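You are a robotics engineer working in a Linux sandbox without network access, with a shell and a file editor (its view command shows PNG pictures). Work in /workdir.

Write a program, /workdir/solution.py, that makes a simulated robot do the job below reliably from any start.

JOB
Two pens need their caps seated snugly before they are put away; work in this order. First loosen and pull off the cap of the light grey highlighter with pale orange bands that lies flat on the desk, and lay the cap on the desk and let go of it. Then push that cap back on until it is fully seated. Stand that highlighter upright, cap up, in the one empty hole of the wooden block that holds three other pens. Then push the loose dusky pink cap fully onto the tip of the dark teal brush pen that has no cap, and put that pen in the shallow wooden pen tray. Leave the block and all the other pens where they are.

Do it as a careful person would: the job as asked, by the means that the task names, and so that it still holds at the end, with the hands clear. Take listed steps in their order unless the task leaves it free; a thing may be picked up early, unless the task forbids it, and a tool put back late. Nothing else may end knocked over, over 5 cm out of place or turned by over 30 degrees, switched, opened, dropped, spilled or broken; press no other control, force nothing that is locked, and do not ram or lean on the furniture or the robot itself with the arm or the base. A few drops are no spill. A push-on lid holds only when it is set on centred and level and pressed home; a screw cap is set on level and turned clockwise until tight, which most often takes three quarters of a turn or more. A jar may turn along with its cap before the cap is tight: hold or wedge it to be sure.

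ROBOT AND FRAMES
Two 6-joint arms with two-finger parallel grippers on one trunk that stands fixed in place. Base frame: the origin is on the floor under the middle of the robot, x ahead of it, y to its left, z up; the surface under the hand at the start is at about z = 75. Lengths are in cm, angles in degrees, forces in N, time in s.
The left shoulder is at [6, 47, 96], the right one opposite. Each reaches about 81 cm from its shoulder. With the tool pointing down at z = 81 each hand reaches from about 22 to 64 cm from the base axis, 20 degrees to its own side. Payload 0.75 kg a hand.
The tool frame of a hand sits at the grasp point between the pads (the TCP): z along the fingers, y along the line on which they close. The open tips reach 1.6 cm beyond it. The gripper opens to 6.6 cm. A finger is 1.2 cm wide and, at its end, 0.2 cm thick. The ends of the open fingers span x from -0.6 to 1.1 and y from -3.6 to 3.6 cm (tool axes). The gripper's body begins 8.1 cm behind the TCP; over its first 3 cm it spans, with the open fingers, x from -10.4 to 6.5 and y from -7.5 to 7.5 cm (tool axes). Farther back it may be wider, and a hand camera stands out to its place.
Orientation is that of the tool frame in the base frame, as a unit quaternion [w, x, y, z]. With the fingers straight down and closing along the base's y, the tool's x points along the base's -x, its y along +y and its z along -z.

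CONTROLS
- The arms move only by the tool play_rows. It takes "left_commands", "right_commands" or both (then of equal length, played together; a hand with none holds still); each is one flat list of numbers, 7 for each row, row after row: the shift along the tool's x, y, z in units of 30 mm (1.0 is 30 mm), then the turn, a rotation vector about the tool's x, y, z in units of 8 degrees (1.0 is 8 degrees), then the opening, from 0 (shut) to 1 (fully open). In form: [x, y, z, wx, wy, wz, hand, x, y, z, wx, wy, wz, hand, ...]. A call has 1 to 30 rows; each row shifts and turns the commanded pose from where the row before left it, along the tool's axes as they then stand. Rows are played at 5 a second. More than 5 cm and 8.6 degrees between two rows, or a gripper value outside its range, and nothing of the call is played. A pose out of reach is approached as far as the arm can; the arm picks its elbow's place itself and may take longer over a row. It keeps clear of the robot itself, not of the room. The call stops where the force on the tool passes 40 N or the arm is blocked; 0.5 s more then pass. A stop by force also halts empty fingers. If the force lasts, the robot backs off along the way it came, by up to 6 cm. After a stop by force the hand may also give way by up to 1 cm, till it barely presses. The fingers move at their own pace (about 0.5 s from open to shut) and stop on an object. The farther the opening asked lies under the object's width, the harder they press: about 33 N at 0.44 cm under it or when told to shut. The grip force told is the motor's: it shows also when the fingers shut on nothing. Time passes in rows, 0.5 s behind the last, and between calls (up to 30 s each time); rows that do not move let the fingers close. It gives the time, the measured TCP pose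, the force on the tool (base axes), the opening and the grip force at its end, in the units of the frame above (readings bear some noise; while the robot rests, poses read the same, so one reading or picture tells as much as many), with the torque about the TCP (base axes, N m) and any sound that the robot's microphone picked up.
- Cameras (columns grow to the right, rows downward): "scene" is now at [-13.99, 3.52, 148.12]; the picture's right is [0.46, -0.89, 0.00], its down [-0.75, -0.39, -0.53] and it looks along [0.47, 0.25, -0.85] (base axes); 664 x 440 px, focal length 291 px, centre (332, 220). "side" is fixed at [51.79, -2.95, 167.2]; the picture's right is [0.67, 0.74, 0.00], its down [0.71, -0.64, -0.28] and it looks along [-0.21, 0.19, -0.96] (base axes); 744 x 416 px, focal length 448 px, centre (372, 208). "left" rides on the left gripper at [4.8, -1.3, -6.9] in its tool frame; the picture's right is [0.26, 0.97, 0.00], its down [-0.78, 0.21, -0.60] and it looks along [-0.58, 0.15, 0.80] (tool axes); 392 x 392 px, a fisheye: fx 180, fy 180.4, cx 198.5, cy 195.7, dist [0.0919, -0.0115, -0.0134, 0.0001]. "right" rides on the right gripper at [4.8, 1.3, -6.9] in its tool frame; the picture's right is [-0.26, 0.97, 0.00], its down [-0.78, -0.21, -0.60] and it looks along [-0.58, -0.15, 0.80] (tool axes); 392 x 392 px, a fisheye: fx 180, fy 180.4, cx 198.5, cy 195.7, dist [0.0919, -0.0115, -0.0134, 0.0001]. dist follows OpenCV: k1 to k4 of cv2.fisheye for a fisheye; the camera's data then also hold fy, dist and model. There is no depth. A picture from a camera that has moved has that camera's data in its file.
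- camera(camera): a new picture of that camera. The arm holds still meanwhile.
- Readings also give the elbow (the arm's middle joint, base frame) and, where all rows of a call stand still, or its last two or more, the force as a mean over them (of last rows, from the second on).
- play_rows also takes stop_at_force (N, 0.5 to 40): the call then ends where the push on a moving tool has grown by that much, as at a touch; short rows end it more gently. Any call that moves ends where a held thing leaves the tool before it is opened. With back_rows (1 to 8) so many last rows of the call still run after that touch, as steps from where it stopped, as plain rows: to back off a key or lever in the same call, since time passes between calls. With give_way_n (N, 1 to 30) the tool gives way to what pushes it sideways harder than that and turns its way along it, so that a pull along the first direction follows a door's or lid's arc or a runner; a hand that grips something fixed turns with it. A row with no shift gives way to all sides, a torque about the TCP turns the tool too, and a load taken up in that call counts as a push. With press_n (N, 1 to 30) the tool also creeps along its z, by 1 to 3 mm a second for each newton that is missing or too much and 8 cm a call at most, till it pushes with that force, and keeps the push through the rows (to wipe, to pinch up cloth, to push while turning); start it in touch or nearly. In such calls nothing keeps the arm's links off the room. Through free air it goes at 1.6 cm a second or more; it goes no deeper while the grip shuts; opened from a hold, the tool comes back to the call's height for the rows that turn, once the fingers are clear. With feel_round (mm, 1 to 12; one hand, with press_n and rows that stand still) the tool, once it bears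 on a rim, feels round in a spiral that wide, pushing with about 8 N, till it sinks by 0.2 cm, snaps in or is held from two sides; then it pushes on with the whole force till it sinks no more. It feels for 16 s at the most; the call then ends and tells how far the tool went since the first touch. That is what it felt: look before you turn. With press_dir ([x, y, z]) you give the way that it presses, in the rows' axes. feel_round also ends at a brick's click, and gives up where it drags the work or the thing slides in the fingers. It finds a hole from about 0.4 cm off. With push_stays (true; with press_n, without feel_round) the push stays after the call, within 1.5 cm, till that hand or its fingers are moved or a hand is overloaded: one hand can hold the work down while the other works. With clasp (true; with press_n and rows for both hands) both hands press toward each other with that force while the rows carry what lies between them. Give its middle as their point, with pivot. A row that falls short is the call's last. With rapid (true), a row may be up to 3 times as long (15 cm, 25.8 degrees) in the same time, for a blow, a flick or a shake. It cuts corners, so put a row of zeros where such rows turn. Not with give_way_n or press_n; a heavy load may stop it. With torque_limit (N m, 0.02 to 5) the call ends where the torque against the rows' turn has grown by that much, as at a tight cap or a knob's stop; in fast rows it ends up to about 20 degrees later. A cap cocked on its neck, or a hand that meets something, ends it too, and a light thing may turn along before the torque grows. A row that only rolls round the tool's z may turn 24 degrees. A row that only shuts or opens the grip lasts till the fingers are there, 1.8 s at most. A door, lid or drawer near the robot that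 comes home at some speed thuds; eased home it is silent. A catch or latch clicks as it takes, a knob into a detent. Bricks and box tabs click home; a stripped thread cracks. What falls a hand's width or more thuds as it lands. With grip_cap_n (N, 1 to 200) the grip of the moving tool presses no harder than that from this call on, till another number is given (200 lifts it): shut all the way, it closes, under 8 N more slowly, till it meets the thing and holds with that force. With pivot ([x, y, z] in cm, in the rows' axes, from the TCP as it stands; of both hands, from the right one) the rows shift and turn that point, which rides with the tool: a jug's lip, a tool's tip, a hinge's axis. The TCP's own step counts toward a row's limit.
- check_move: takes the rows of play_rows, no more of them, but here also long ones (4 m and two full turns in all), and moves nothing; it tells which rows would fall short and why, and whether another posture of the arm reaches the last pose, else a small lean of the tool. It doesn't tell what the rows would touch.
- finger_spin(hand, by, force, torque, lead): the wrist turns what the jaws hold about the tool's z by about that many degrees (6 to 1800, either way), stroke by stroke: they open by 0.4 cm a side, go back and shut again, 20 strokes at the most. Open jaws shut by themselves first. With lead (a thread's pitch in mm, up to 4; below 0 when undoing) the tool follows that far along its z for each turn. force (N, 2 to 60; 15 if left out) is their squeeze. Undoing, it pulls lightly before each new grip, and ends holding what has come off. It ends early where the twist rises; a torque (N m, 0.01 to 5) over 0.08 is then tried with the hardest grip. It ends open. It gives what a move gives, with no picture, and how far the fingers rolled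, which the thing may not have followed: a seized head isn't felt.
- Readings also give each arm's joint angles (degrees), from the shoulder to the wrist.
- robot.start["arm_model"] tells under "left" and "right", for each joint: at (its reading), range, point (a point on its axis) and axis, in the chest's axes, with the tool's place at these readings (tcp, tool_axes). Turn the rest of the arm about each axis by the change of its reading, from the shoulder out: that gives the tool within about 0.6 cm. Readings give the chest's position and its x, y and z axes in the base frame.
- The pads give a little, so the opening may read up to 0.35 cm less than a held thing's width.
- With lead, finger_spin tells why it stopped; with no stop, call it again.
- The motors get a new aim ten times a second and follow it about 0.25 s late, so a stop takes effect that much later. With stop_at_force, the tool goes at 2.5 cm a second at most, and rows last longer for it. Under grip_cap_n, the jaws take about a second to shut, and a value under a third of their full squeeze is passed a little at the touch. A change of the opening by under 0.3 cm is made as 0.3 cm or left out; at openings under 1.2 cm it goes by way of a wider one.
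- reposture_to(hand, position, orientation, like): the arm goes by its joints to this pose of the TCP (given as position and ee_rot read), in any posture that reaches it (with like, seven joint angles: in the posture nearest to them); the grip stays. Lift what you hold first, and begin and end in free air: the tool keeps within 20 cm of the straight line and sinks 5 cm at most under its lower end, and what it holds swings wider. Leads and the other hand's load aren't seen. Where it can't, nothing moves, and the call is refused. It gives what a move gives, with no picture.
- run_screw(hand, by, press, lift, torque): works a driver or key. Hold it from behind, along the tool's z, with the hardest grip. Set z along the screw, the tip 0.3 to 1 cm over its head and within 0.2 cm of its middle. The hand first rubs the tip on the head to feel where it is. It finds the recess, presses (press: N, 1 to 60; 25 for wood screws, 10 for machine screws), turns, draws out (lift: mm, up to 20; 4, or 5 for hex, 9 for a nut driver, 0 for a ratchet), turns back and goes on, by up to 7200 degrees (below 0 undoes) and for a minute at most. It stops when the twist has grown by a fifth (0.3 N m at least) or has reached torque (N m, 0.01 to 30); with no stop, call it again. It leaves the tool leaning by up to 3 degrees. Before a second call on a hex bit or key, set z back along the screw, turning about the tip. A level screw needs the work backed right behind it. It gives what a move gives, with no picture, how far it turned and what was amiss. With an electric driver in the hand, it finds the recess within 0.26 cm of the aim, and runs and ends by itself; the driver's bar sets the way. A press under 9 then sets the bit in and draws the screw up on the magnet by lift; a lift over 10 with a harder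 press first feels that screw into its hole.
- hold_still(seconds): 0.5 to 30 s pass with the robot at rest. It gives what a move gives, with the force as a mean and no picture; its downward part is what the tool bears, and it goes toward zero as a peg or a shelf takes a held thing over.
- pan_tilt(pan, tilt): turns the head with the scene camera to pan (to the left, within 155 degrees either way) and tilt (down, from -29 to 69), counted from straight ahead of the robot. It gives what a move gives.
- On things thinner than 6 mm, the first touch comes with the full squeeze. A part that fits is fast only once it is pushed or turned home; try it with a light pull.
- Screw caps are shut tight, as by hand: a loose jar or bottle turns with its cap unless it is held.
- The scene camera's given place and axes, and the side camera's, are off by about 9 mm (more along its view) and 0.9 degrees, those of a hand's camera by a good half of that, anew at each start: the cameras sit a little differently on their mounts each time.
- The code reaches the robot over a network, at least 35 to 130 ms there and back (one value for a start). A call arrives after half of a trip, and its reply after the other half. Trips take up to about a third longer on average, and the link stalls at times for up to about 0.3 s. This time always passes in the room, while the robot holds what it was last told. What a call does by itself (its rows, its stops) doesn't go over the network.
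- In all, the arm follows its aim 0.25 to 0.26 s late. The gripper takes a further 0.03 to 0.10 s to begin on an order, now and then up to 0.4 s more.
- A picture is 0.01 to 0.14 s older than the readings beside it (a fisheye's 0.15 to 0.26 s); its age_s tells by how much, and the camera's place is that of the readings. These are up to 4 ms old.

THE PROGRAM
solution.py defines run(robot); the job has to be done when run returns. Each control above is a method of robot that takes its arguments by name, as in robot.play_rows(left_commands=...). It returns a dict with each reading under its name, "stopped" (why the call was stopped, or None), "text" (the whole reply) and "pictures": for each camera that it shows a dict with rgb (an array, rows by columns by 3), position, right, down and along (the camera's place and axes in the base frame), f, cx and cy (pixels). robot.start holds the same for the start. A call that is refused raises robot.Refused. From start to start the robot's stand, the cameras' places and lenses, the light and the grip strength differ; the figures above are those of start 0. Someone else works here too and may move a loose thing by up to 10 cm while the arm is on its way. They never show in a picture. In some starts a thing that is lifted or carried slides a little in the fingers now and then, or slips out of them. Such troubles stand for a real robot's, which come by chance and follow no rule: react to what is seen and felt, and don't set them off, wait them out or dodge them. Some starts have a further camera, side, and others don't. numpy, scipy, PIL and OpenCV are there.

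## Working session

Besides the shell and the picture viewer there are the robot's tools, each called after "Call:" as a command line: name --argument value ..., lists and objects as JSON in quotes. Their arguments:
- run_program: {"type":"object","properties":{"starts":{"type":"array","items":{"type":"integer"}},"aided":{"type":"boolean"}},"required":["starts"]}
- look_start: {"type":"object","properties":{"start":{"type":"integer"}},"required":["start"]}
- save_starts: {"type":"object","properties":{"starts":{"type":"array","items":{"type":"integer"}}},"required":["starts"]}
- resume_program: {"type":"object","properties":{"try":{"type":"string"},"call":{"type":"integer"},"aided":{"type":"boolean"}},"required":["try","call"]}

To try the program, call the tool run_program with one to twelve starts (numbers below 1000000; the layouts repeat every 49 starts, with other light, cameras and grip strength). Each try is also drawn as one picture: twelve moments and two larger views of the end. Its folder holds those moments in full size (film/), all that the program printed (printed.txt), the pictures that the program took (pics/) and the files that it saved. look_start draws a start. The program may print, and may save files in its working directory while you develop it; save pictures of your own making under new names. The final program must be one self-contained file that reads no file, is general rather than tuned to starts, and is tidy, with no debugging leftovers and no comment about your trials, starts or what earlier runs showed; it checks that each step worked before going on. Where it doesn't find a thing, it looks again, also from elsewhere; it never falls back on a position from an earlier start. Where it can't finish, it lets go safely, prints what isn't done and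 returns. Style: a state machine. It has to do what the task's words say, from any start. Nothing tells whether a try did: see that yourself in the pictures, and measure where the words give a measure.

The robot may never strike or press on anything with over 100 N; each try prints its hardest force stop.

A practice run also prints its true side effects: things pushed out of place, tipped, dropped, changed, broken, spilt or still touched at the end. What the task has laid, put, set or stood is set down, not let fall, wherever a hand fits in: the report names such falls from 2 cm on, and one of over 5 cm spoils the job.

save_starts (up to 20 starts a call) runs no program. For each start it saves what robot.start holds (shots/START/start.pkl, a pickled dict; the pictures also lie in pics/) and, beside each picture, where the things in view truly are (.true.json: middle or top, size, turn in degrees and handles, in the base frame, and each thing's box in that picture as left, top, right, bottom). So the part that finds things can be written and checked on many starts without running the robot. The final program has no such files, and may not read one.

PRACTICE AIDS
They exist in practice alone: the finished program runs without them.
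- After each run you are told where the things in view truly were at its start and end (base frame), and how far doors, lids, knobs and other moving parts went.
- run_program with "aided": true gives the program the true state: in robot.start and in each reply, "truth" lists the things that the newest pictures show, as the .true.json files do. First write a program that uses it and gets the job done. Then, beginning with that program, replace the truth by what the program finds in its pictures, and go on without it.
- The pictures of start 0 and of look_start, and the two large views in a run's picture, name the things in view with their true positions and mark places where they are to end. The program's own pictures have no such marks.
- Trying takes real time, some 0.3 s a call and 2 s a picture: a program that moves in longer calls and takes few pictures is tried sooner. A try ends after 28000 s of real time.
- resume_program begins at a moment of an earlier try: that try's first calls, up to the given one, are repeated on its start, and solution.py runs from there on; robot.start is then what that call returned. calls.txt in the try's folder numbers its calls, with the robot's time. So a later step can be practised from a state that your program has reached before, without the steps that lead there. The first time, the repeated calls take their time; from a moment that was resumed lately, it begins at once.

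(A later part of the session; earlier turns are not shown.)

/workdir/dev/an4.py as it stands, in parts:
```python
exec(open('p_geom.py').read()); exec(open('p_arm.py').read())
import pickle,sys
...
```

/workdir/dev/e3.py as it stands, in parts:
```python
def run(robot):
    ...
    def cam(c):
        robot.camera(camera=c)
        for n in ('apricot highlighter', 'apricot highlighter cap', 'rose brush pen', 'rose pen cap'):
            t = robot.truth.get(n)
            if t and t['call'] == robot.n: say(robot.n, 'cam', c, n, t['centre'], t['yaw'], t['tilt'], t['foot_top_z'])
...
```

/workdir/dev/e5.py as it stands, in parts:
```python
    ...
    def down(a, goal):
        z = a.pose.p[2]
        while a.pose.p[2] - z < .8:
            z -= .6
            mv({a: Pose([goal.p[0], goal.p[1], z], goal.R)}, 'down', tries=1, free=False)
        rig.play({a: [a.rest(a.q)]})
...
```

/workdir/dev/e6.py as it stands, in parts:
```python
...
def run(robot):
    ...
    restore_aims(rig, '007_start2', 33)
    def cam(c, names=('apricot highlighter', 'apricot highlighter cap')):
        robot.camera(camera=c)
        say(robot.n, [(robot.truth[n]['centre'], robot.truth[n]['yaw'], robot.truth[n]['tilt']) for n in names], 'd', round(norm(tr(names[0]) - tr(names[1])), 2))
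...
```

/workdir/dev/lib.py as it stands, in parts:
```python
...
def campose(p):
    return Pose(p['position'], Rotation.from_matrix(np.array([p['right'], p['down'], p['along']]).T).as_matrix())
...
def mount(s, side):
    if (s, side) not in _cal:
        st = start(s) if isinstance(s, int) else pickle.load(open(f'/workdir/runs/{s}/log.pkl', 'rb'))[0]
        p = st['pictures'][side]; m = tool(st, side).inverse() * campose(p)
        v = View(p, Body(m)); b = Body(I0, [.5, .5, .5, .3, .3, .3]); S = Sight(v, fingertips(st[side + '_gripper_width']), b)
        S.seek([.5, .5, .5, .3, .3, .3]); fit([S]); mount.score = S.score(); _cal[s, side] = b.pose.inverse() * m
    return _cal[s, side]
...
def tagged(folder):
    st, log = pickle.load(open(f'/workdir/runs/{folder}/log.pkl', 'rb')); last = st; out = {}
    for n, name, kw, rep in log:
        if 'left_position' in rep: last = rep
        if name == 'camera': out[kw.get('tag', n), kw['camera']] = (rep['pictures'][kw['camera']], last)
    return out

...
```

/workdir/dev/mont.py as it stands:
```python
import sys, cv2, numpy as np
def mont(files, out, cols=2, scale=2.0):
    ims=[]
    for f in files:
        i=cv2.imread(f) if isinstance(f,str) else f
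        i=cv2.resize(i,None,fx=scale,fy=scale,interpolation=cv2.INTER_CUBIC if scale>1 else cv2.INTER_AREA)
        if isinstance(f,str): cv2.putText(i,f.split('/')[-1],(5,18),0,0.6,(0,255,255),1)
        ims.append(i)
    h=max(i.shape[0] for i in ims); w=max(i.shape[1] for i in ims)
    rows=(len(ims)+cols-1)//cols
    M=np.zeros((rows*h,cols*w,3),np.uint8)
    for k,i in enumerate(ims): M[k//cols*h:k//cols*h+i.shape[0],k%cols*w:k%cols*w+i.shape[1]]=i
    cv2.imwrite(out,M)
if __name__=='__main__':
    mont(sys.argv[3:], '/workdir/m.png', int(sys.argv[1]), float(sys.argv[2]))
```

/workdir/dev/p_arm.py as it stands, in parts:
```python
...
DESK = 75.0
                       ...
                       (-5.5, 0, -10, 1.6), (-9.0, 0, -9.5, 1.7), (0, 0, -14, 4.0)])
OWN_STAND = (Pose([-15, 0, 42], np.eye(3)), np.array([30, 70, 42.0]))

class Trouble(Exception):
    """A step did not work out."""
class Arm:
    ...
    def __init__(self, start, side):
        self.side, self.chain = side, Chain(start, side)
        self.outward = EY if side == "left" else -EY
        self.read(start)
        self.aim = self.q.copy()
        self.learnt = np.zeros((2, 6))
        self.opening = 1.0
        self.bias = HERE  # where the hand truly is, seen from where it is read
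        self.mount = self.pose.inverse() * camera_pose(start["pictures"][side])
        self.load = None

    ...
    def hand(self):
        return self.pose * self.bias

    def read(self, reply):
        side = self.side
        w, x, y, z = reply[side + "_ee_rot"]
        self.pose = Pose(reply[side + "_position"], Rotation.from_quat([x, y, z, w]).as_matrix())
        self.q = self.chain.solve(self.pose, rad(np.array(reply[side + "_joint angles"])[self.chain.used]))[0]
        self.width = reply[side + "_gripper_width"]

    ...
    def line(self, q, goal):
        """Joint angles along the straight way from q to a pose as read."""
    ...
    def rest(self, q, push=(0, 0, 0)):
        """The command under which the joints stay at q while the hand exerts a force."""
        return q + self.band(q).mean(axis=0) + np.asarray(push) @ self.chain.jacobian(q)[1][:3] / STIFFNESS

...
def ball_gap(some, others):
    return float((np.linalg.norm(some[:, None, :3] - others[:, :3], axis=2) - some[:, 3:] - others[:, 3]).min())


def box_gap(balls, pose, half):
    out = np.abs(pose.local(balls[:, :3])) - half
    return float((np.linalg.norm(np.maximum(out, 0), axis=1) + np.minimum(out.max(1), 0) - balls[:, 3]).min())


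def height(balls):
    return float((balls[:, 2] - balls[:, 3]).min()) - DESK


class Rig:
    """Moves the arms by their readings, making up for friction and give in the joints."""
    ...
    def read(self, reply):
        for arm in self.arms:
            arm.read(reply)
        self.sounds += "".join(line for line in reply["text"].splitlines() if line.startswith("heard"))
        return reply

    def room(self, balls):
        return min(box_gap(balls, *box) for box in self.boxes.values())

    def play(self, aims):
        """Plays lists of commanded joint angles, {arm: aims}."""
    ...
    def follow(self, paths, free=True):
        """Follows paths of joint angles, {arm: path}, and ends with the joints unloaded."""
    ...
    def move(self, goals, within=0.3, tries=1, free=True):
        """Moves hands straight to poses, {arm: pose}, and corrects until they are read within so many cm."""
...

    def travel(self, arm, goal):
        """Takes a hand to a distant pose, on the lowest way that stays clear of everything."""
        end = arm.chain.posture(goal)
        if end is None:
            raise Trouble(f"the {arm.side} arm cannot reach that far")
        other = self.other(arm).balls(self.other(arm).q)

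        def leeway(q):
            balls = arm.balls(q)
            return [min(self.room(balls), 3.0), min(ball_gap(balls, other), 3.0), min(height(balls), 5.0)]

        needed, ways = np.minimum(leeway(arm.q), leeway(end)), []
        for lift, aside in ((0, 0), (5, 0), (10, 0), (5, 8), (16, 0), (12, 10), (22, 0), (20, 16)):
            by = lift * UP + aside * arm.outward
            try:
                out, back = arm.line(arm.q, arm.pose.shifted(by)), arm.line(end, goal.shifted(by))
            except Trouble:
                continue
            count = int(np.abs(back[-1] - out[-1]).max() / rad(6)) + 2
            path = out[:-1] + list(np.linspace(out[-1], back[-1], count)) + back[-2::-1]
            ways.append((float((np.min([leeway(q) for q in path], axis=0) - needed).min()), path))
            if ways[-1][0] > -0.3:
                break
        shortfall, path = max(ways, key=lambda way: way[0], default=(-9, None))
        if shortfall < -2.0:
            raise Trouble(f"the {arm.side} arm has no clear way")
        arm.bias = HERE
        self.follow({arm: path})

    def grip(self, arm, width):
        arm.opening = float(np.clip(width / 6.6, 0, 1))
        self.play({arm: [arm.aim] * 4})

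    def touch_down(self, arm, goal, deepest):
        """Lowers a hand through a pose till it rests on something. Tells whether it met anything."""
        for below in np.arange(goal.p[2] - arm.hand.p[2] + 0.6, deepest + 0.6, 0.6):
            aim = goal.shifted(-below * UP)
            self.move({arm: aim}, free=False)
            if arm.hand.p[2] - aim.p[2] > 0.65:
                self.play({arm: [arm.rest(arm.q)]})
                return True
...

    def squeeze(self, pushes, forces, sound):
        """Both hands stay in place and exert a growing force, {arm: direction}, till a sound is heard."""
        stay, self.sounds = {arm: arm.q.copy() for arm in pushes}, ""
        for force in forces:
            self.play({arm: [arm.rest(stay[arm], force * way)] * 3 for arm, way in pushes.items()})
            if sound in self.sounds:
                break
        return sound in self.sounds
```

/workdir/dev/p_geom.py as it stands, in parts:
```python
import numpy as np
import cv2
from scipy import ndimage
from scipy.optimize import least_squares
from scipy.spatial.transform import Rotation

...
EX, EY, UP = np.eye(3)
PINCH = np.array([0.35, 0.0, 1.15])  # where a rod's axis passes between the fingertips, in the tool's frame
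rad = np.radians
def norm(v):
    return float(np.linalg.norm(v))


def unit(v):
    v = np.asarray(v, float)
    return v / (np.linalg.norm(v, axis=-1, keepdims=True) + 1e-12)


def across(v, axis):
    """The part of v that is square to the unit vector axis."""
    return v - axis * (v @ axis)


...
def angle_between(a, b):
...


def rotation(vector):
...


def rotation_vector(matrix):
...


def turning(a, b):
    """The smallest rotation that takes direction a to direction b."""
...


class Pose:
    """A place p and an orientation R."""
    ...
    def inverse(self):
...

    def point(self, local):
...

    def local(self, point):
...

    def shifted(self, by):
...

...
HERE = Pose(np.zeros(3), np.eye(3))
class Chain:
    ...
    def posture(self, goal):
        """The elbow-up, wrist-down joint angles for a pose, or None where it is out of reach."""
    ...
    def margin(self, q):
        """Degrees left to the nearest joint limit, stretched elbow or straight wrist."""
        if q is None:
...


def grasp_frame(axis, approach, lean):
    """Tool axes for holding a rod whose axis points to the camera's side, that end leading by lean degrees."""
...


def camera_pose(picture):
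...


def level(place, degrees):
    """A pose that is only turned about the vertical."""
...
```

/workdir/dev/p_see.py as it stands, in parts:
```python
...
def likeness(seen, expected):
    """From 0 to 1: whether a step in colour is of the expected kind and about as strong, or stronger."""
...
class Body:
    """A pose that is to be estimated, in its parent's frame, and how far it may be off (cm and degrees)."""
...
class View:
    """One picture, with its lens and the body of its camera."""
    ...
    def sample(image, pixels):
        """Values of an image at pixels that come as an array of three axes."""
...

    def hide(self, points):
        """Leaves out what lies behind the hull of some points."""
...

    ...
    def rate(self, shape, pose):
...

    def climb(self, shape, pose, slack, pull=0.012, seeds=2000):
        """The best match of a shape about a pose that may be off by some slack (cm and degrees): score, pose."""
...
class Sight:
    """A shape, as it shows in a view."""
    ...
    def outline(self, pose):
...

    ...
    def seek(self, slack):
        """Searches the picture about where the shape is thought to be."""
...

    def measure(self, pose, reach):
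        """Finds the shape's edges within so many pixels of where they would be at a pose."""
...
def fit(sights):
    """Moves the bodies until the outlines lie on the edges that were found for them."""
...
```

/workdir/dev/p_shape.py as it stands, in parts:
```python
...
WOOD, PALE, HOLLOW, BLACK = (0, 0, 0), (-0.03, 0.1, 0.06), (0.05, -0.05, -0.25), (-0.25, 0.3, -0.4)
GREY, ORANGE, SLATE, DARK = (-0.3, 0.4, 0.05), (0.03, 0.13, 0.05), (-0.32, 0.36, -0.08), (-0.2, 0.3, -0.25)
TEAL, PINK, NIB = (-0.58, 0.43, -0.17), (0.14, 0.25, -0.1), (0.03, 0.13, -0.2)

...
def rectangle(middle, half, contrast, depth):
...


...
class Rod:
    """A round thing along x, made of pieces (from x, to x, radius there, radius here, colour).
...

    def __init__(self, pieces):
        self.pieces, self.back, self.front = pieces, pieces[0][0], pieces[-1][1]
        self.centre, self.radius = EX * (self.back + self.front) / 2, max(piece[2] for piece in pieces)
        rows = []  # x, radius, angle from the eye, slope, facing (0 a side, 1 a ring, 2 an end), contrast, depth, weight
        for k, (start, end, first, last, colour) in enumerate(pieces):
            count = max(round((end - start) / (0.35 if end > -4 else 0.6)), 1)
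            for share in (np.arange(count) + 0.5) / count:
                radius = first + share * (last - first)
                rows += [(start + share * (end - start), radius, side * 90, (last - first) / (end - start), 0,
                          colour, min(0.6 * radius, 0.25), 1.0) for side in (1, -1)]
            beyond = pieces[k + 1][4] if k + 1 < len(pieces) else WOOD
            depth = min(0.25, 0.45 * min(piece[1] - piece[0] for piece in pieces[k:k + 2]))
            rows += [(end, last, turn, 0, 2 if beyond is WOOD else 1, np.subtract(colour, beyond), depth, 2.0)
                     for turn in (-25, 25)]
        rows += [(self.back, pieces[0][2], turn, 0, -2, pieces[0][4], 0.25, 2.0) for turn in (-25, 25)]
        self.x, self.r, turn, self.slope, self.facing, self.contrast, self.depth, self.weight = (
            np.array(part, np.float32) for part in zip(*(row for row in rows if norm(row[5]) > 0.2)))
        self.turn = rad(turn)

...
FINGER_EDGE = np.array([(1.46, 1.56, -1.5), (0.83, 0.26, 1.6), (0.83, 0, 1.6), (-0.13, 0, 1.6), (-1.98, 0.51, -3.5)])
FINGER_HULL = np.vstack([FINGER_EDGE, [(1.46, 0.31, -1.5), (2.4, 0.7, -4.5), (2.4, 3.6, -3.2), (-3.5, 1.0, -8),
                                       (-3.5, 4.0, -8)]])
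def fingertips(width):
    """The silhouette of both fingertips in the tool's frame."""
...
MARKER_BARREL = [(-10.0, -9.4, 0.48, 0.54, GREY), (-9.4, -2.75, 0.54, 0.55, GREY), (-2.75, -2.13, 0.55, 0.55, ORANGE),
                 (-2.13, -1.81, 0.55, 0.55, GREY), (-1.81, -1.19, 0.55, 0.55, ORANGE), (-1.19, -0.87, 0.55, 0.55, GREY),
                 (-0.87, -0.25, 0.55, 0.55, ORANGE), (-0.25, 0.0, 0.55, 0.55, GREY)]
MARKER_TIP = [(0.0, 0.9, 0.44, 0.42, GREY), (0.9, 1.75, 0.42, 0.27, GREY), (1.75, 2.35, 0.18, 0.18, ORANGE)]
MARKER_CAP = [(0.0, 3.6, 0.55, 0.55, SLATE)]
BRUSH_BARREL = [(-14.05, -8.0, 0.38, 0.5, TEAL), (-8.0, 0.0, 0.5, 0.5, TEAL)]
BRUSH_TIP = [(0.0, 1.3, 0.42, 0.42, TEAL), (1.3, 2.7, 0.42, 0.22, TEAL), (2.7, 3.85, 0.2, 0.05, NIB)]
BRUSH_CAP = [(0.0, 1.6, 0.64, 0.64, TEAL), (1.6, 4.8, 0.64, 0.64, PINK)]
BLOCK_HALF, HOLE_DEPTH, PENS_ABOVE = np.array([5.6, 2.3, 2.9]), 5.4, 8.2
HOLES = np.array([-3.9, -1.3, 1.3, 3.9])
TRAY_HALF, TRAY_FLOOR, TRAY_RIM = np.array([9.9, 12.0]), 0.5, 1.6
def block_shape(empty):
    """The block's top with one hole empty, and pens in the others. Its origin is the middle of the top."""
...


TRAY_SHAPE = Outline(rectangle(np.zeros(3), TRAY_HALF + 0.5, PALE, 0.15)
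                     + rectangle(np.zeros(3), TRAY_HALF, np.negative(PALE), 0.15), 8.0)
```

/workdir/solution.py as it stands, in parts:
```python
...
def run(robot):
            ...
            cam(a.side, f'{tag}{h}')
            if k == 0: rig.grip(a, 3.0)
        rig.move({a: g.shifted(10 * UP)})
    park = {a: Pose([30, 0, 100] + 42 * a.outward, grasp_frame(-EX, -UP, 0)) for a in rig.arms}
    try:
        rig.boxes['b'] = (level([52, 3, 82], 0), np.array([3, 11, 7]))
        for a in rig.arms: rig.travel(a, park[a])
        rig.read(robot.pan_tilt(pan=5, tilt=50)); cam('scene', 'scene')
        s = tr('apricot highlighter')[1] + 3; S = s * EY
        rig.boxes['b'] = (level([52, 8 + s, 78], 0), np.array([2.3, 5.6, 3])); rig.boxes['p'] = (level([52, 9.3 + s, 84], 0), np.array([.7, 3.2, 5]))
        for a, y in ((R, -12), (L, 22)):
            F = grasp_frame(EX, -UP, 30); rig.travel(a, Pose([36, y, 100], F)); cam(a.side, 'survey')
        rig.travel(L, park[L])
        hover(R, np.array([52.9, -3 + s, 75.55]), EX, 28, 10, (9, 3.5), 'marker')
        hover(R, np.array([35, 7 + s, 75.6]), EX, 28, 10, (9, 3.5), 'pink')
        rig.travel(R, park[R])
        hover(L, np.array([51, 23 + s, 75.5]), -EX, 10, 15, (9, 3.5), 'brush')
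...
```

View /workdir/m.png

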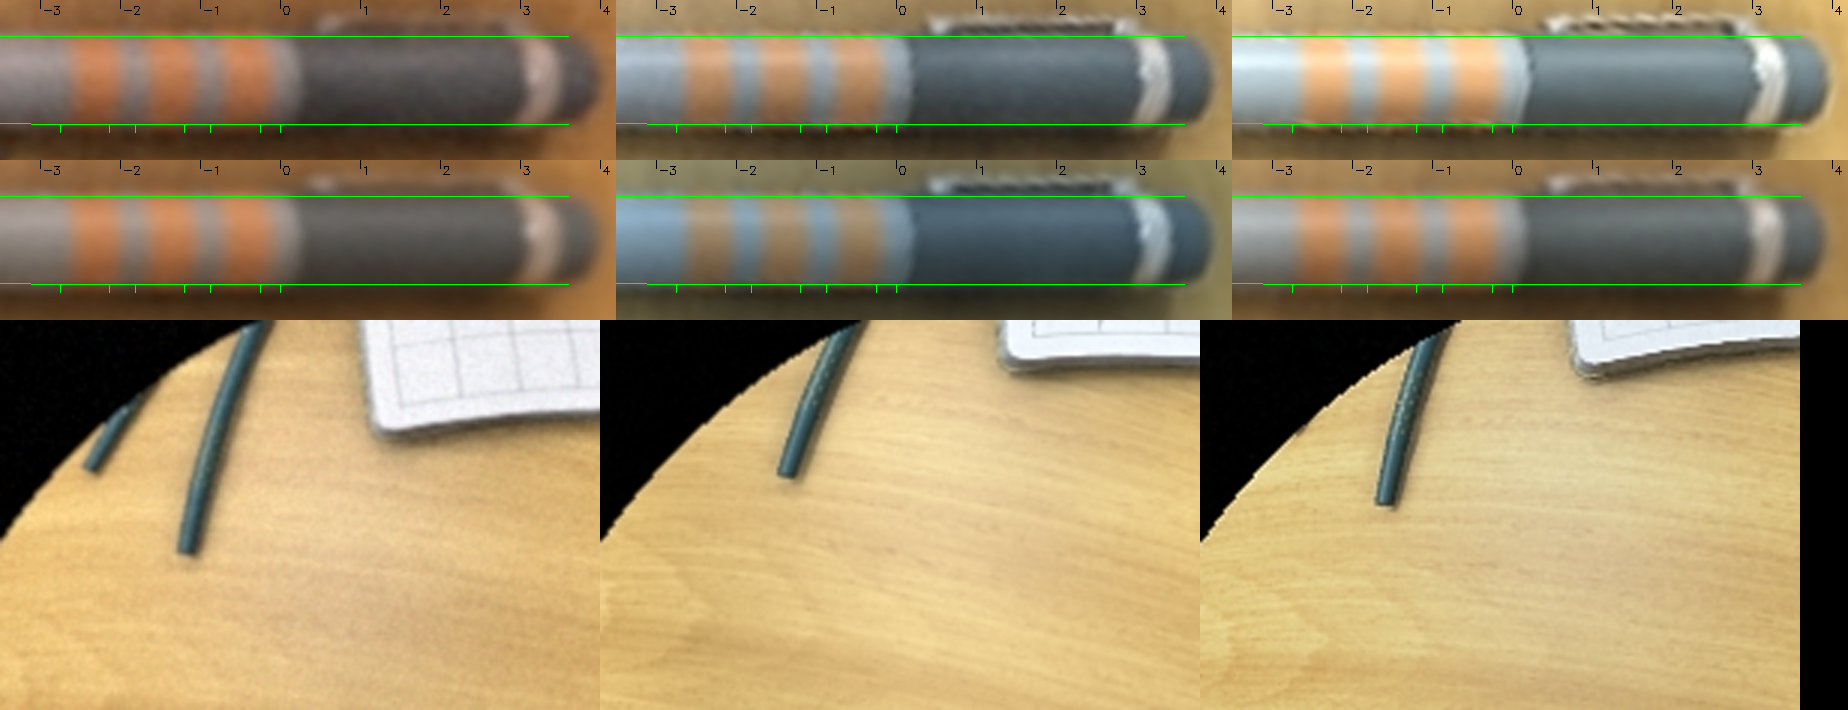

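```bash
cd /workdir/dev; python - <<'E'
s=open('p_shape.py').read()
s=s.replace("""GREY, ORANGE, SLATE, DARK = (-0.3, 0.4, 0.05), (0.03, 0.13, 0.05), (-0.32, 0.36, -0.08), (-0.2, 0.3, -0.25)
TEAL, PINK, NIB = (-0.58, 0.43, -0.17), (0.14, 0.25, -0.1), (0.03, 0.13, -0.2)""","""GREY, ORANGE, SLATE, STEEL = (-0.3, 0.4, 0.1), (0.03, 0.13, 0.08), (-0.32, 0.36, -0.11), (-0.3, 0.32, 0.1)
TEAL, PINK, NIB, DARK = (-0.58, 0.43, -0.17), (0.14, 0.25, -0.1), (0.03, 0.13, -0.2), (-0.2, 0.3, -0.25)""")
s=s.replace("MARKER_CAP = [(0.0, 3.6, 0.55, 0.55, SLATE)]","MARKER_CAP = [(0.0, 2.75, 0.55, 0.55, SLATE), (2.75, 3.13, 0.55, 0.55, STEEL), (3.13, 3.6, 0.55, 0.53, SLATE)]")
s=s.replace("(1.46, 0.31, -1.5), (2.4, 0.7, -4.5), (2.4, 3.6, -3.2)","(1.46, 0.31, -1.5), (1.9, 0.7, -4.5), (2.0, 3.6, -3.2)")
s=s.replace("""    def __init__(self, pieces):
        self.pieces, self.back""","""    def __init__(self, pieces, back_end=True, front_end=True):
        self.pieces, self.back""")
s=s.replace("""            beyond = pieces[k + 1][4] if k + 1 < len(pieces) else WOOD
""","""            beyond = pieces[k + 1][4] if k + 1 < len(pieces) else WOOD if front_end else colour
""")
s=s.replace("""        rows += [(self.back, pieces[0][2], turn, 0, -2, pieces[0][4], 0.25, 2.0) for turn in (-25, 25)]
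""","""        rows += [(self.back, pieces[0][2], turn, 0, -2, pieces[0][4], 0.25, 2.0) for turn in (-25, 25) if back_end]
""")
open('p_shape.py','w').write(s)

s=open('p_arm.py').read()
a=s.index("    def travel(self"); b=s.index("    def grip(self")
s=s[:a]+'''    def travel(self, arm, goal):
        """Takes a hand to a distant pose, on the lowest way that stays clear of everything."""
        end, other = arm.chain.posture(goal), self.other(arm)
        if end is None:
            raise Trouble(f"the {arm.side} arm cannot reach that far")
        if ball_gap(arm.balls(end), other.balls(other.q)) < 1.5:
            self.step_aside(other, arm.balls(end))
        others = other.balls(other.q)

        def leeway(q):
            balls = arm.balls(q)
            return [min(self.room(balls), 3.0), min(ball_gap(balls, others), 3.0), min(height(balls), 5.0)]

        needed, ways = np.minimum(leeway(arm.q), leeway(end)), []
        for lift, aside in ((0, 0), (3, 0), (0, 5), (6, 0), (4, 8), (10, 0), (16, 0), (12, 10), (22, 0), (20, 16)):
            by = lift * UP + aside * arm.outward
            try:
                out, back = arm.line(arm.q, arm.pose.shifted(by)), arm.line(end, goal.shifted(by))
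            except Trouble:
                continue
            count = int(np.abs(back[-1] - out[-1]).max() / rad(6)) + 2
            path = out[:-1] + list(np.linspace(out[-1], back[-1], count)) + back[-2::-1]
            ways.append((float((np.min([leeway(q) for q in path], axis=0) - needed).min()), path))
            if ways[-1][0] > -0.3:
                break
        shortfall, path = max(ways, key=lambda way: way[0], default=(-9, None))
        if shortfall < -2.0:
            raise Trouble(f"the {arm.side} arm has no clear way")
        arm.bias = HERE
        self.follow({arm: path})

    def step_aside(self, arm, balls):
        """Takes a hand out of the space that some balls fill."""
        for aside, back, lift in sorted(product((4, 8, 14, 22), (0, 8), (0, 5, 14)), key=norm):
            goal = arm.pose.shifted(aside * arm.outward - back * EX + lift * UP)
            q = arm.chain.posture(goal)
            if arm.chain.margin(q) > 0 and min(ball_gap(arm.balls(q), balls), self.room(arm.balls(q))) > 3:
                return self.travel(arm, goal)
        raise Trouble(f"the {arm.side} arm cannot make room")

    def park(self, arm):
        self.travel(arm, Pose(PARKING + 42 * arm.outward, grasp_frame(-EX, -UP, 0)))

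'''+s[b:]
s=s.replace("OWN_STAND = (","PARKING = np.array([30, 0, 100.0])\nOWN_STAND = (")
open('p_arm.py','w').write(s)
s=open('p_geom.py').read()
s=s.replace("import numpy as np\nimport cv2\nfrom scipy import ndimage\nfrom scipy.optimize import least_squares\n","from collections import Counter, namedtuple\nfrom itertools import product\n\nimport cv2\nimport numpy as np\nfrom scipy import ndimage\n")
s+='''

def upright(pose, up):
    """The same rod, with its z axis rolled towards a direction."""
    x = pose.R[:, 0]
    z = unit(across(up, x))
    return Pose(pose.p, np.column_stack([x, np.cross(z, x), z]))


def rolled(pose, degrees):
    return pose * Pose(np.zeros(3), rotation(EX * rad(degrees)))


def slid(pose, by):
    return pose.shifted(by * pose.R[:, 0])
'''
open('p_geom.py','w').write(s)
E
cat > p_find.py <<'E'


# ---------------------------------------------------------------- the things and where they are

Grasp = namedtuple("Grasp", "places facing")  # where along a thing it may be pinched, and which end the camera sees


class Cap:
    """A loose thing. It lies at a pose on the desk, or has a hold in a hand."""

    def __init__(self, name, pieces, colour, grasp):
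        self.name, self.pieces, self.colour, self.grasp = name, pieces, colour, grasp
        self.forms = {False: (Rod(pieces), Rod(pieces))}  # by "capped": the whole shape, and the part that tells it
        self.capped, self.pose, self.hold, self.mistaken = False, None, None, []

    @property
    def shape(self):
        return self.forms[self.capped][0]

    def balls(self, pose):
        along = np.linspace(self.shape.back, self.shape.front, 9)
        return np.c_[pose.point(np.outer(along, EX)), np.full(9, self.shape.radius)]


class Pen(Cap):
    def __init__(self, name, barrel, tip, cap, colour, grasp):
        super().__init__(name, barrel, colour, grasp)
        self.cap, self.tip, self.tip_length = cap, tip, tip[-1][1]
        self.forms = {capped: (Rod(barrel + front), Rod(barrel[-4:][len(barrel) < 4:][:-1] + front, back_end=False))
                      for capped, front in ((False, tip), (True, cap.pieces))}

    def showing(self, gap):
        """What shows of the pen while the cap's mouth is so far from its shoulder."""
        if gap > self.tip_length:
            return self.forms[False][0]
        return Rod(self.pieces + [piece for piece in self.tip if piece[1] < gap + 0.3], front_end=False)


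class Holder:
    """The block or the tray."""

    def __init__(self, name, shape):
        self.name, self.shape, self.pose = name, shape, None


CELL = 1 / 3
DESK_CELLS = np.moveaxis(np.mgrid[18:70:CELL, -45:60:CELL], 0, -1)


class TopView:
    """The desk as from straight above, at some height over it, with colours as steps from that of the wood."""

    def __init__(self, view, above):
        self.places = np.dstack([DESK_CELLS, np.full(DESK_CELLS.shape[:2], DESK + above)])
        pixels = view.pixels(self.places)
        features, self.clear = view.sample(view.features, pixels), view.sample(view.clear, pixels) > 0.9
        seen = features[self.clear]
        usual = np.median(seen[seen[:, 1] <= np.median(seen[:, 1])], axis=0)
        wooden = self.clear & (np.linalg.norm(features - usual, axis=-1) < 0.3)
        share = ndimage.gaussian_filter(wooden * 1.0, 4 / CELL)[..., None]
        wood = ndimage.gaussian_filter(features * wooden[..., None], (4 / CELL, 4 / CELL, 0))
        self.steps = features - (wood + 0.02 * usual) / (share + 0.02)

    def streaks(self, colour):
        """The cells that show a narrow thing of a colour."""
        strength = self.steps @ unit(colour)
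        ridge = ndimage.gaussian_filter(strength, 0.7) - ndimage.gaussian_filter(strength, 2.5)
        return self.clear & (likeness(self.steps, np.array(colour)) > 0.3) & (ridge > 0.1 * norm(colour))

    def bare(self):
        return self.clear & (np.linalg.norm(ndimage.gaussian_filter(self.steps, (1, 1, 0)), axis=-1) < 0.22)


def search(view, shape, anchor, places, count):
    """The best level poses of a shape that put its anchor point near one of the places: (score, pose)."""
    if not len(places):
        return []
    turns = np.array([rotation(UP * angle) for angle in rad(np.arange(0, 360, 6.0))])
    origins, turns = (places[:, None] - turns @ anchor).reshape(-1, 3), np.tile(turns, (len(places), 1, 1))
    scores, middles, found = view.score(shape, origins, turns), origins + turns @ shape.centre, []
    for _ in range(count):
        k = scores.argmax()
        found.append(view.climb(shape, Pose(origins[k], turns[k]), (0.8, 0.4, 0, 0, 0, 4), pull=0.003, seeds=200))
        scores[(np.linalg.norm(middles - middles[k], axis=1) < 3) & (turns[:, :, 0] @ turns[k, :, 0] > 0.9)] = -1
    return found


def best_of(matches):
    return max(matches, key=lambda match: match[0], default=(-np.inf, None))


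def inside(points, pose, half):
    """Whether points lie over a rectangle."""
    return (np.abs(pose.local(points)[..., :2]) < half[:2]).all(-1)


class Desk:
    """What is known about the desk."""

    def __init__(self):
        marker_cap = Cap("highlighter's cap", MARKER_CAP, SLATE, Grasp((2.1,), -1))
        brush_cap = Cap("pink cap", BRUSH_CAP, PINK, Grasp((2.8,), -1))
        self.marker = Pen("highlighter", MARKER_BARREL, MARKER_TIP, marker_cap, GREY, Grasp((-3.6, -4.4, -5.2), 1))
        self.brush = Pen("brush pen", BRUSH_BARREL, BRUSH_TIP, brush_cap, TEAL, Grasp((-2.5, -1.5, -3.5), 1))
        self.marker.capped = True
        self.block, self.tray, self.hole = Holder("block", None), Holder("tray", TRAY_SHAPE), None
        self.bare = None

    def things(self):
        return [self.marker, self.marker.cap, self.brush, self.brush.cap]

    def boxes(self):
        """The holders as obstacles: {name: (pose, half size)}."""
        block, pens = self.block.pose, HOLES[HOLES != self.hole]
        return {"block": (block.shifted(-BLOCK_HALF[2] * UP), BLOCK_HALF),
                "pens": (slid(block, (pens[0] + pens[-1]) / 2).shifted(UP * PENS_ABOVE / 2),
                         np.array([(pens[-1] - pens[0]) / 2 + 0.7, 0.9, PENS_ABOVE / 2])),
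                "tray": (self.tray.pose.shifted(-UP * TRAY_RIM / 2), np.r_[TRAY_HALF + 0.5, TRAY_RIM / 2])}

    def find_block(self, view):
        top = TopView(view, 2 * BLOCK_HALF[2] + 4)
        places, matches = top.places[top.streaks(DARK)][::2], []
        for _, pose in search(view, block_shape(HOLES[0]), np.array([HOLES[-1], 0, 4]), places, 5):
            for hole, shift in product(HOLES, (0, -2.6)):
                matches.append((*view.climb(block_shape(hole), slid(pose, shift), (0.4, 0.5, 0, 0, 0, 6), 0.003, 200),
                                hole))
        score, *found = best_of(matches)
        if score > 0.35:
            self.block.pose, self.hole = found
            self.block.shape = block_shape(self.hole)
        return score > 0.35

    def find_tray(self, view):
        top = TopView(view, TRAY_RIM)
        pens = top.places.reshape(-1, 3)[ndimage.gaussian_filter(top.streaks(TEAL) * 1.0, 4 / CELL).argmax()]
        places = top.places[::2, ::2].reshape(-1, 3)
        score, pose = best_of(search(view, TRAY_SHAPE, np.zeros(3), places[np.linalg.norm(places - pens, axis=1) < 9], 8))
        if score > 0.33:
            self.tray.pose = pose
        return score > 0.33

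    def find(self, thing, view, near=None):
        """Looks for a thing on the open desk, and puts down where it most likely lies."""
        shape = thing.shape
        top = TopView(view, shape.radius)
        places = top.places[top.streaks(thing.colour)]
        places = places[~inside(places, self.tray.pose, TRAY_HALF + 0.5) & ~inside(places, self.block.pose, BLOCK_HALF)]
        if near is not None:
            places = places[np.linalg.norm(places - near, axis=1) < 14]
        score, pose = best_of(
            (score - 0.2 * sum(norm(pose.point(shape.centre) - place) < 3.5 for place in thing.mistaken), pose)
            for score, pose in search(view, shape, shape.centre, places[::1 + len(places) // 1000], 8))
        if score > 0.4:
            thing.pose = pose
        return score > 0.4

    def clearance(self, holders=True):
        """A function that tells how far points on the desk are from everything else."""
        free, places = self.bare.copy(), np.dstack([DESK_CELLS, np.full(DESK_CELLS.shape[:2], DESK)])
        if holders:
            free &= ~inside(places, self.tray.pose, TRAY_HALF + 0.5) & ~inside(places, self.block.pose, BLOCK_HALF + 3)
        for thing in self.things():
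            for ball in thing.balls(thing.pose) if thing.pose else []:
                free &= np.linalg.norm(places - ball[:3], axis=-1) > 1.5
        distance = ndimage.distance_transform_edt(np.pad(free, 1))[1:-1, 1:-1] * CELL
        return lambda points: ndimage.map_coordinates(distance, (points[:, :2] - DESK_CELLS[0, 0]).T / CELL, order=1)
E
python - <<'E'
s=open('/workdir/dev/p_find.py').read()
s=s.replace("Rod(barrel[-4:][len(barrel) < 4:][:-1] + front, back_end=False))","Rod([p for p in barrel if p[0] > -3] + front, back_end=False))")
open('/workdir/dev/p_find.py','w').write(s)
E
cat > t3.py <<'E'
from lib import *
SH={0:0,1:-10,3:0,11:-5,16:-10,18:0}
def f(p,c=np.zeros(3)): return 'None' if p is None else f'({p.point(c)[0]:.1f},{p.point(c)[1]-SH[st]:.1f},{np.degrees(np.arctan2(p.R[1,0],p.R[0,0])):.0f})'
ims=[]
for st in SH:
    T=tagged(f'010_start{st}'); p=T['scene','scene'][0]; v=View(p,Body(campose(p))); D=Desk(); t=time.time()
    o=[st,D.find_block(v),f(D.block.pose),D.hole,round(v.rate(D.block.shape,D.block.pose),2),D.find_tray(v),f(D.tray.pose),round(v.rate(TRAY_SHAPE,D.tray.pose),2)]
    for th in (D.marker,D.brush,D.brush.cap): D.find(th,v); o+=[f(th.pose,th.shape.centre), round(v.rate(th.shape,th.pose),2)]
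    print(*o,f'{time.time()-t:.1f}s'); D.bare=TopView(v,0).bare(); ims.append(np.dstack([D.bare[::-1,::-1]*255]*3).astype(np.uint8))
mont(ims,'/workdir/m.png',3,1.5)
E
python t3.py
```

```text
0 True (52.9,9.2,94) -3.9 0.56 True (33.5,27.8,-179) 0.45 (56.1,-2.0,1) 0.65 (55.6,24.8,-179) 0.5 (36.4,8.0,-179) 0.76 7.5s
1 True (53.2,8.4,90) -3.9 0.67 True (34.0,25.7,-179) 0.39 (56.6,-2.6,0) 0.65 (55.9,23.1,-179) 0.74 (37.2,7.1,-179) 0.8 8.4s
3 True (50.9,8.0,92) -3.9 0.57 True (32.6,25.8,-180) 0.44 (53.9,-2.9,1) 0.63 (53.1,22.9,0) 0.48 (35.0,6.9,-179) 0.73 7.4s
11 True (53.0,6.2,93) -3.9 0.5 True (33.9,25.0,-0) 0.5 (56.1,-5.1,-1) 0.67 (56.1,21.6,-179) 0.47 (36.6,5.3,179) 0.74 7.7s
16 True (50.8,8.3,90) -3.9 0.65 True (31.6,26.0,-180) 0.45 (53.8,-2.8,1) 0.66 (52.9,23.2,-179) 0.77 (34.8,7.1,-178) 0.77 8.0s
18 True (50.8,7.5,87) -3.9 0.57 True (31.7,25.5,180) 0.44 (53.7,-3.4,-1) 0.66 (53.4,22.5,-180) 0.67 (34.6,6.6,180) 0.75 7.9s
```

View /workdir/m.png

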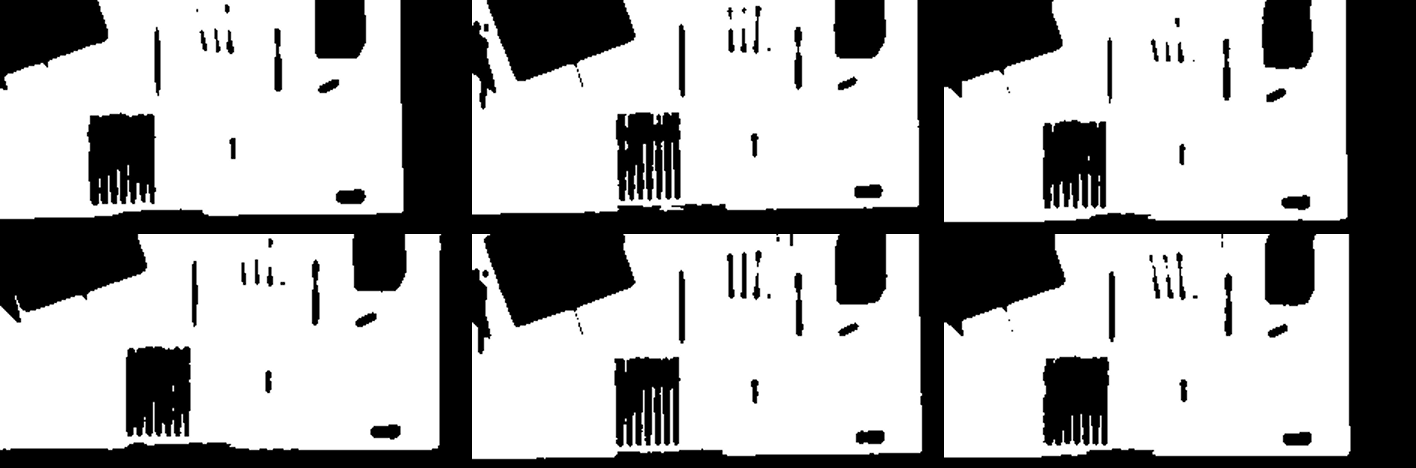

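```bash
cd /workdir/dev; cat > p_work.py <<'E'


# ---------------------------------------------------------------- looking with the hands

HAND_SLACK, HOLD_SLACK = (0.8, 0.8, 0.8, 3, 3, 3), (0.4, 0.08, 0.15, 0, 4, 1.2)
FAR, NEAR, IN_HAND = (1.8, 1.8, 1.2, 0, 4, 5), (0.7, 0.6, 0.6, 0, 3, 3), (0.9, 0.08, 0.2, 0, 5, 1.2)


class Look:
    """Pictures from hand cameras, and the hands and their loads as bodies that the pictures place."""

    def __init__(self, rig, *arms):
        self.hands = {arm: Body(arm.hand, HAND_SLACK) for arm in arms}
        self.views, self.loads, self.sights = {}, {}, []
        for arm in arms:
            picture = rig.robot.camera(camera=arm.side)["pictures"][arm.side]
            self.views[arm] = View(picture, Body(arm.mount, parent=self.hands[arm]))
            for sign in (1, -1):
                self.views[arm].hide(arm.hand.point((FINGER_HULL + EY * arm.width / 2) * [1, sign, 1]))
            if arm.load:
                pinched = arm.load.hold.local(PINCH)[0]
                grip = Body(slid(arm.load.hold, pinched), HOLD_SLACK, self.hands[arm])
                self.loads[arm] = Body(slid(HERE, -pinched), parent=grip)

    def see(self, arm, shape, body, slack, least=0.0, name=None):
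        """Finds a shape in one hand's picture and fits all bodies anew. It has to show at least so well."""
        sight = Sight(self.views[arm], shape, body)
        if sight.seek(slack) < least:
            raise Trouble(f"the {name} does not show where it should be")
        self.sights.append(sight)
        fit(self.sights)
        return sight.score()

    def see_load(self, arm, shape=None):
        return self.see(arm, shape or arm.load.shape, self.loads[arm], IN_HAND, 0.25, arm.load.name)

    def keep(self):
        """Takes over what the pictures have shown of the hands and their holds."""
        for arm, hand in self.hands.items():
            arm.bias = arm.pose.inverse() * hand.pose
            if arm.load:
                arm.load.hold = upright(hand.pose.inverse() * self.loads[arm].place(), -UP)


def calibrate(arm, sightings):
    """Finds how a hand's camera sits on its mount from the fingertips in its pictures: (picture, opening)."""
    slack = (0.5, 0.5, 0.5, 0.3, 0.3, 0.3)
    tool = Body(HERE, slack)
    sights = [Sight(View(picture, Body(arm.mount)), fingertips(width), tool) for picture, width in sightings]
    max(sights, key=lambda sight: sight.seek(slack))
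    fit(sights)
    arm.mount = tool.pose.inverse() * arm.mount


# ---------------------------------------------------------------- picking up and laying down

def hold_for(place, facing, lean):
    """The pose of a rod in a hand that pinches it at a place along it."""
    axes = grasp_frame(facing * EX, -UP, lean)
    return Pose(place * EX - axes @ PINCH, axes).inverse()


def centred(hold, depth=None):
    """A hold as the shut fingers leave it: midway between them, and maybe at a depth beyond PINCH."""
    pinched = hold.local(PINCH)[0]
    axis = unit(hold.R[:, 0] * [1, 0, 1])
    middle = hold.point(pinched * EX) * [1, 0, 1]
    pose = upright(Pose(middle, np.column_stack([axis, EY, np.cross(axis, EY)])), -UP)
    return slid(pose if depth is None else Pose(PINCH - depth * pose.R[:, 2], pose.R), -pinched)


Pick = namedtuple("Pick", "ease arm hold roll")


class Hands:
    """Picks things up from the desk and lays them down."""

    def __init__(self, rig, desk):
        self.rig, self.desk = rig, desk

    def ease(self, arm, goal, width=None):
        """How well an arm can take a pose: the degrees left to its limits, less where it comes near something."""
        q = arm.chain.posture(goal)
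        if q is None:
            return -90.0
        return min(arm.chain.margin(q), 20.0) - 15 * max(0.0, 1.5 - self.rig.room(arm.balls(q, width), "tray"))

    def plan_pick(self, arm, pose, grasp, leans=(28, 20, 10)):
        """The easiest way to pinch a rod that lies at a pose."""
        best = Pick(-np.inf, arm, None, 0)
        for (rank, place), lean, roll in product(enumerate(grasp.places), leans, (0, 10, -10, 18, -18)):
            cost = 1.0 * rank + 0.25 * (28 - lean) + 0.3 * abs(roll)
            if 20 - cost > best.ease:
                hold, rod = hold_for(place, grasp.facing, lean), rolled(upright(pose, UP), roll)
                ease = min(self.ease(arm, rod.shifted(above * rod.R[:, 2]) * hold.inverse(), width)
                           for above, width in ((0, 2.4), (8, 5.5)))
                if ease > 1 and ease - cost > best.ease:
                    best = Pick(ease - cost, arm, hold, roll)
        return best

    def recognise(self, arm, thing):
        """From above a thing: checks that it is the right one, which way round it lies and whether it is capped."""
        for again in (False, True):
            look = Look(self.rig, arm) if not again else look
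            view, matches = look.views[arm], []
            for capped, turned in product(thing.forms, (False, True)):
                shape, mark = thing.forms[capped]
                guess = thing.pose.turned(rotation(UP * np.pi * turned), thing.pose.point(thing.shape.centre))
                score, pose = view.climb(shape, guess, FAR)
                score = (score + view.rate(mark, pose)) / 2 - 0.03 * turned - 0.05 * (capped != thing.capped)
                matches.append((score, capped, guess if norm(pose.p - guess.p) < 9 else pose, pose))
            score, capped, guess, pose = best_of(matches)
            if score > 0.55:
                break
            thing.mistaken.append(thing.pose.point(thing.shape.centre))
            if again or not self.desk.find(thing, view, thing.mistaken[-1]):
                raise Trouble(f"the {thing.name} does not lie where it was seen")
        thing.capped, thing.pose, thing.mistaken = capped, guess, []
        body = Body(guess, (1.0, 1.0, 0.03, 0, 0.5, 4))
        look.sights = [Sight(view, thing.shape, body)]
        look.sights[0].measure(pose, 2.5)
        fit(look.sights)
        look.keep()
        thing.pose = body.pose

    def over(self, thing, pick, above):
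        rod = rolled(upright(thing.pose, UP), pick.roll)
        return rod.shifted(above * rod.R[:, 2]) * pick.hold.inverse()

    def hover(self, thing, pick):
        """Goes over a thing and looks. Tells whether it is as it was thought to be."""
        arm, goal, capped = pick.arm, self.over(thing, pick, 8), thing.capped
        self.rig.grip(arm, 5.5)
        self.rig.travel(arm, goal)
        self.recognise(arm, thing)
        far, turn = goal.gap(self.over(thing, pick, 8))
        return far < 3 and turn < 12 and capped == thing.capped

    def pinch(self, thing, pick):
        """Comes down on a thing by sight, shuts the fingers with their tips on the desk and lifts it."""
        rig, arm = self.rig, pick.arm
        for above, width in ((3.5, 4.5), (1.3, 2.8)):
            rig.grip(arm, width)
            rig.move({arm: self.over(thing, pick, above)}, 0.25, 2)
            look, body = Look(rig, arm), Body(thing.pose, (0.3, 0.3, 0.03, 0, 0.5, 2))
            look.see(arm, thing.shape, body, NEAR, 0.45, thing.name)
            look.keep()
            thing.pose = body.pose
        rig.move({arm: self.over(thing, pick, 1.0)}, 0.15, 2)
        rig.move({arm: self.over(thing, pick, -0.1)}, free=False)
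        rig.play({arm: [arm.rest(arm.q, -8 * UP)] * 2})
        rig.grip(arm, 0)
        thing.hold, thing.pose = centred(arm.hand.inverse() * thing.pose, 0.1), None
        if not 0.6 < arm.width < 1.7:
            raise Trouble(f"the fingers missed the {thing.name}")
        arm.load = thing
        rig.move({arm: arm.hand.shifted(4.5 * UP)}, free=False)
        look = Look(rig, arm)
        look.see_load(arm)
        look.keep()

    def bring_in_reach(self, arm, thing, grasp, leans=(28, 20, 10)):
        """Where an arm cannot pinch a thing as it lies, any hand lays it elsewhere."""
        shape = thing.shape
        anywhere = shape.centre[0] + np.array([0, -0.25, 0.25]) * (shape.front - shape.back - 2)
        for _ in range(4):
            if self.plan_pick(arm, thing.pose, grasp, leans).hold:
                return
            pick = best_of(self.plan_pick(helper, thing.pose, Grasp(anywhere, facing))
                           for helper in self.rig.arms if not helper.load for facing in (1, -1))
            if not pick[-2]:
                break
            if self.hover(thing, pick):
                self.pinch(thing, pick)
                self.lay(pick.arm, (arm, grasp, leans))
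        raise Trouble(f"the {thing.name} is out of reach")

    def take(self, arm, thing, grasp=None, leans=(28, 20, 10)):
        grasp = grasp or thing.grasp
        for _ in range(4):
            if arm.load is thing:
                return
            self.bring_in_reach(arm, thing, grasp, leans)
            pick = self.plan_pick(arm, thing.pose, grasp, leans)
            if self.hover(thing, pick):
                self.pinch(thing, pick)
        if arm.load is not thing:
            raise Trouble(f"the {thing.name} is not as it was seen")

    def free_place(self, arm, then):
        """A pose on the open desk for an arm's load, from which (arm, grasp, leans) can take it again."""
        thing, other = arm.load, self.rig.other(arm)
        clearance, others, now = self.desk.clearance(), other.balls(other.q), (arm.hand * thing.hold).p
        options = []
        for x, y, turn in product(range(26, 50, 3), range(-30, 50, 3), range(0, 360, 30)):
            pose = slid(level((x, y, DESK + thing.shape.radius), turn), -thing.shape.centre[0])
            room = clearance(thing.balls(pose)).min()
            if room > 3:
                options.append((2 * min(room, 7) - 0.15 * norm(pose.p - now), pose))
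        best = (-np.inf, None)
        for worth, pose in sorted(options, key=lambda option: -option[0]):
            if worth + 20 < best[0] + 4:
                break
            goal = pose * thing.hold.inverse()
            ease = self.ease(arm, goal)
            if ease < 2 or worth + ease < best[0]:
                continue
            crowded = ball_gap(arm.balls(arm.chain.posture(goal)), others) < 3
            worth += min(ease, self.plan_pick(then[0], pose, *then[1:]).ease) - 4 * crowded
            best = best_of([best, (worth, pose)])
        if best[1] is None:
            raise Trouble(f"there is no place for the {thing.name}")
        return best[1]

    def lay(self, arm, then=None):
        """Lays an arm's load on the open desk."""
        thing = arm.load
        pose = self.free_place(arm, then or (arm, Grasp((thing.hold.local(PINCH)[0],), np.sign(thing.hold.R[0, 0]))))
        self.rig.travel(arm, pose.shifted(3.5 * UP) * thing.hold.inverse())
        self.set_down(arm, pose)
        self.recognise(arm, thing)

    def set_down(self, arm, pose):
        """Lowers an arm's load till it rests near a pose, lets go of it and rises."""
        thing = arm.load
        if not self.rig.touch_down(arm, pose * thing.hold.inverse(), 3.5):
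            raise Trouble(f"nothing bears the {thing.name}")
        lying = arm.hand * thing.hold
        arm.bias = arm.pose.inverse() * arm.hand.shifted(UP * (pose.p[2] - lying.point(thing.shape.centre)[2]))
        thing.pose, arm.load = Pose(np.r_[lying.p[:2], pose.p[2]], pose.R), None
        self.rig.grip(arm, arm.width + 1.2)
        self.rig.move({arm: arm.hand.shifted(3 * UP)}, free=False)
        self.rig.grip(arm, 5.5)
        self.rig.move({arm: arm.hand.shifted(3 * UP)})
E
cat > p_cap.py <<'E'


# ---------------------------------------------------------------- pulling a cap off and pushing it on

class Capping:
    """One hand holds a pen and the other its cap, face to face over the desk."""

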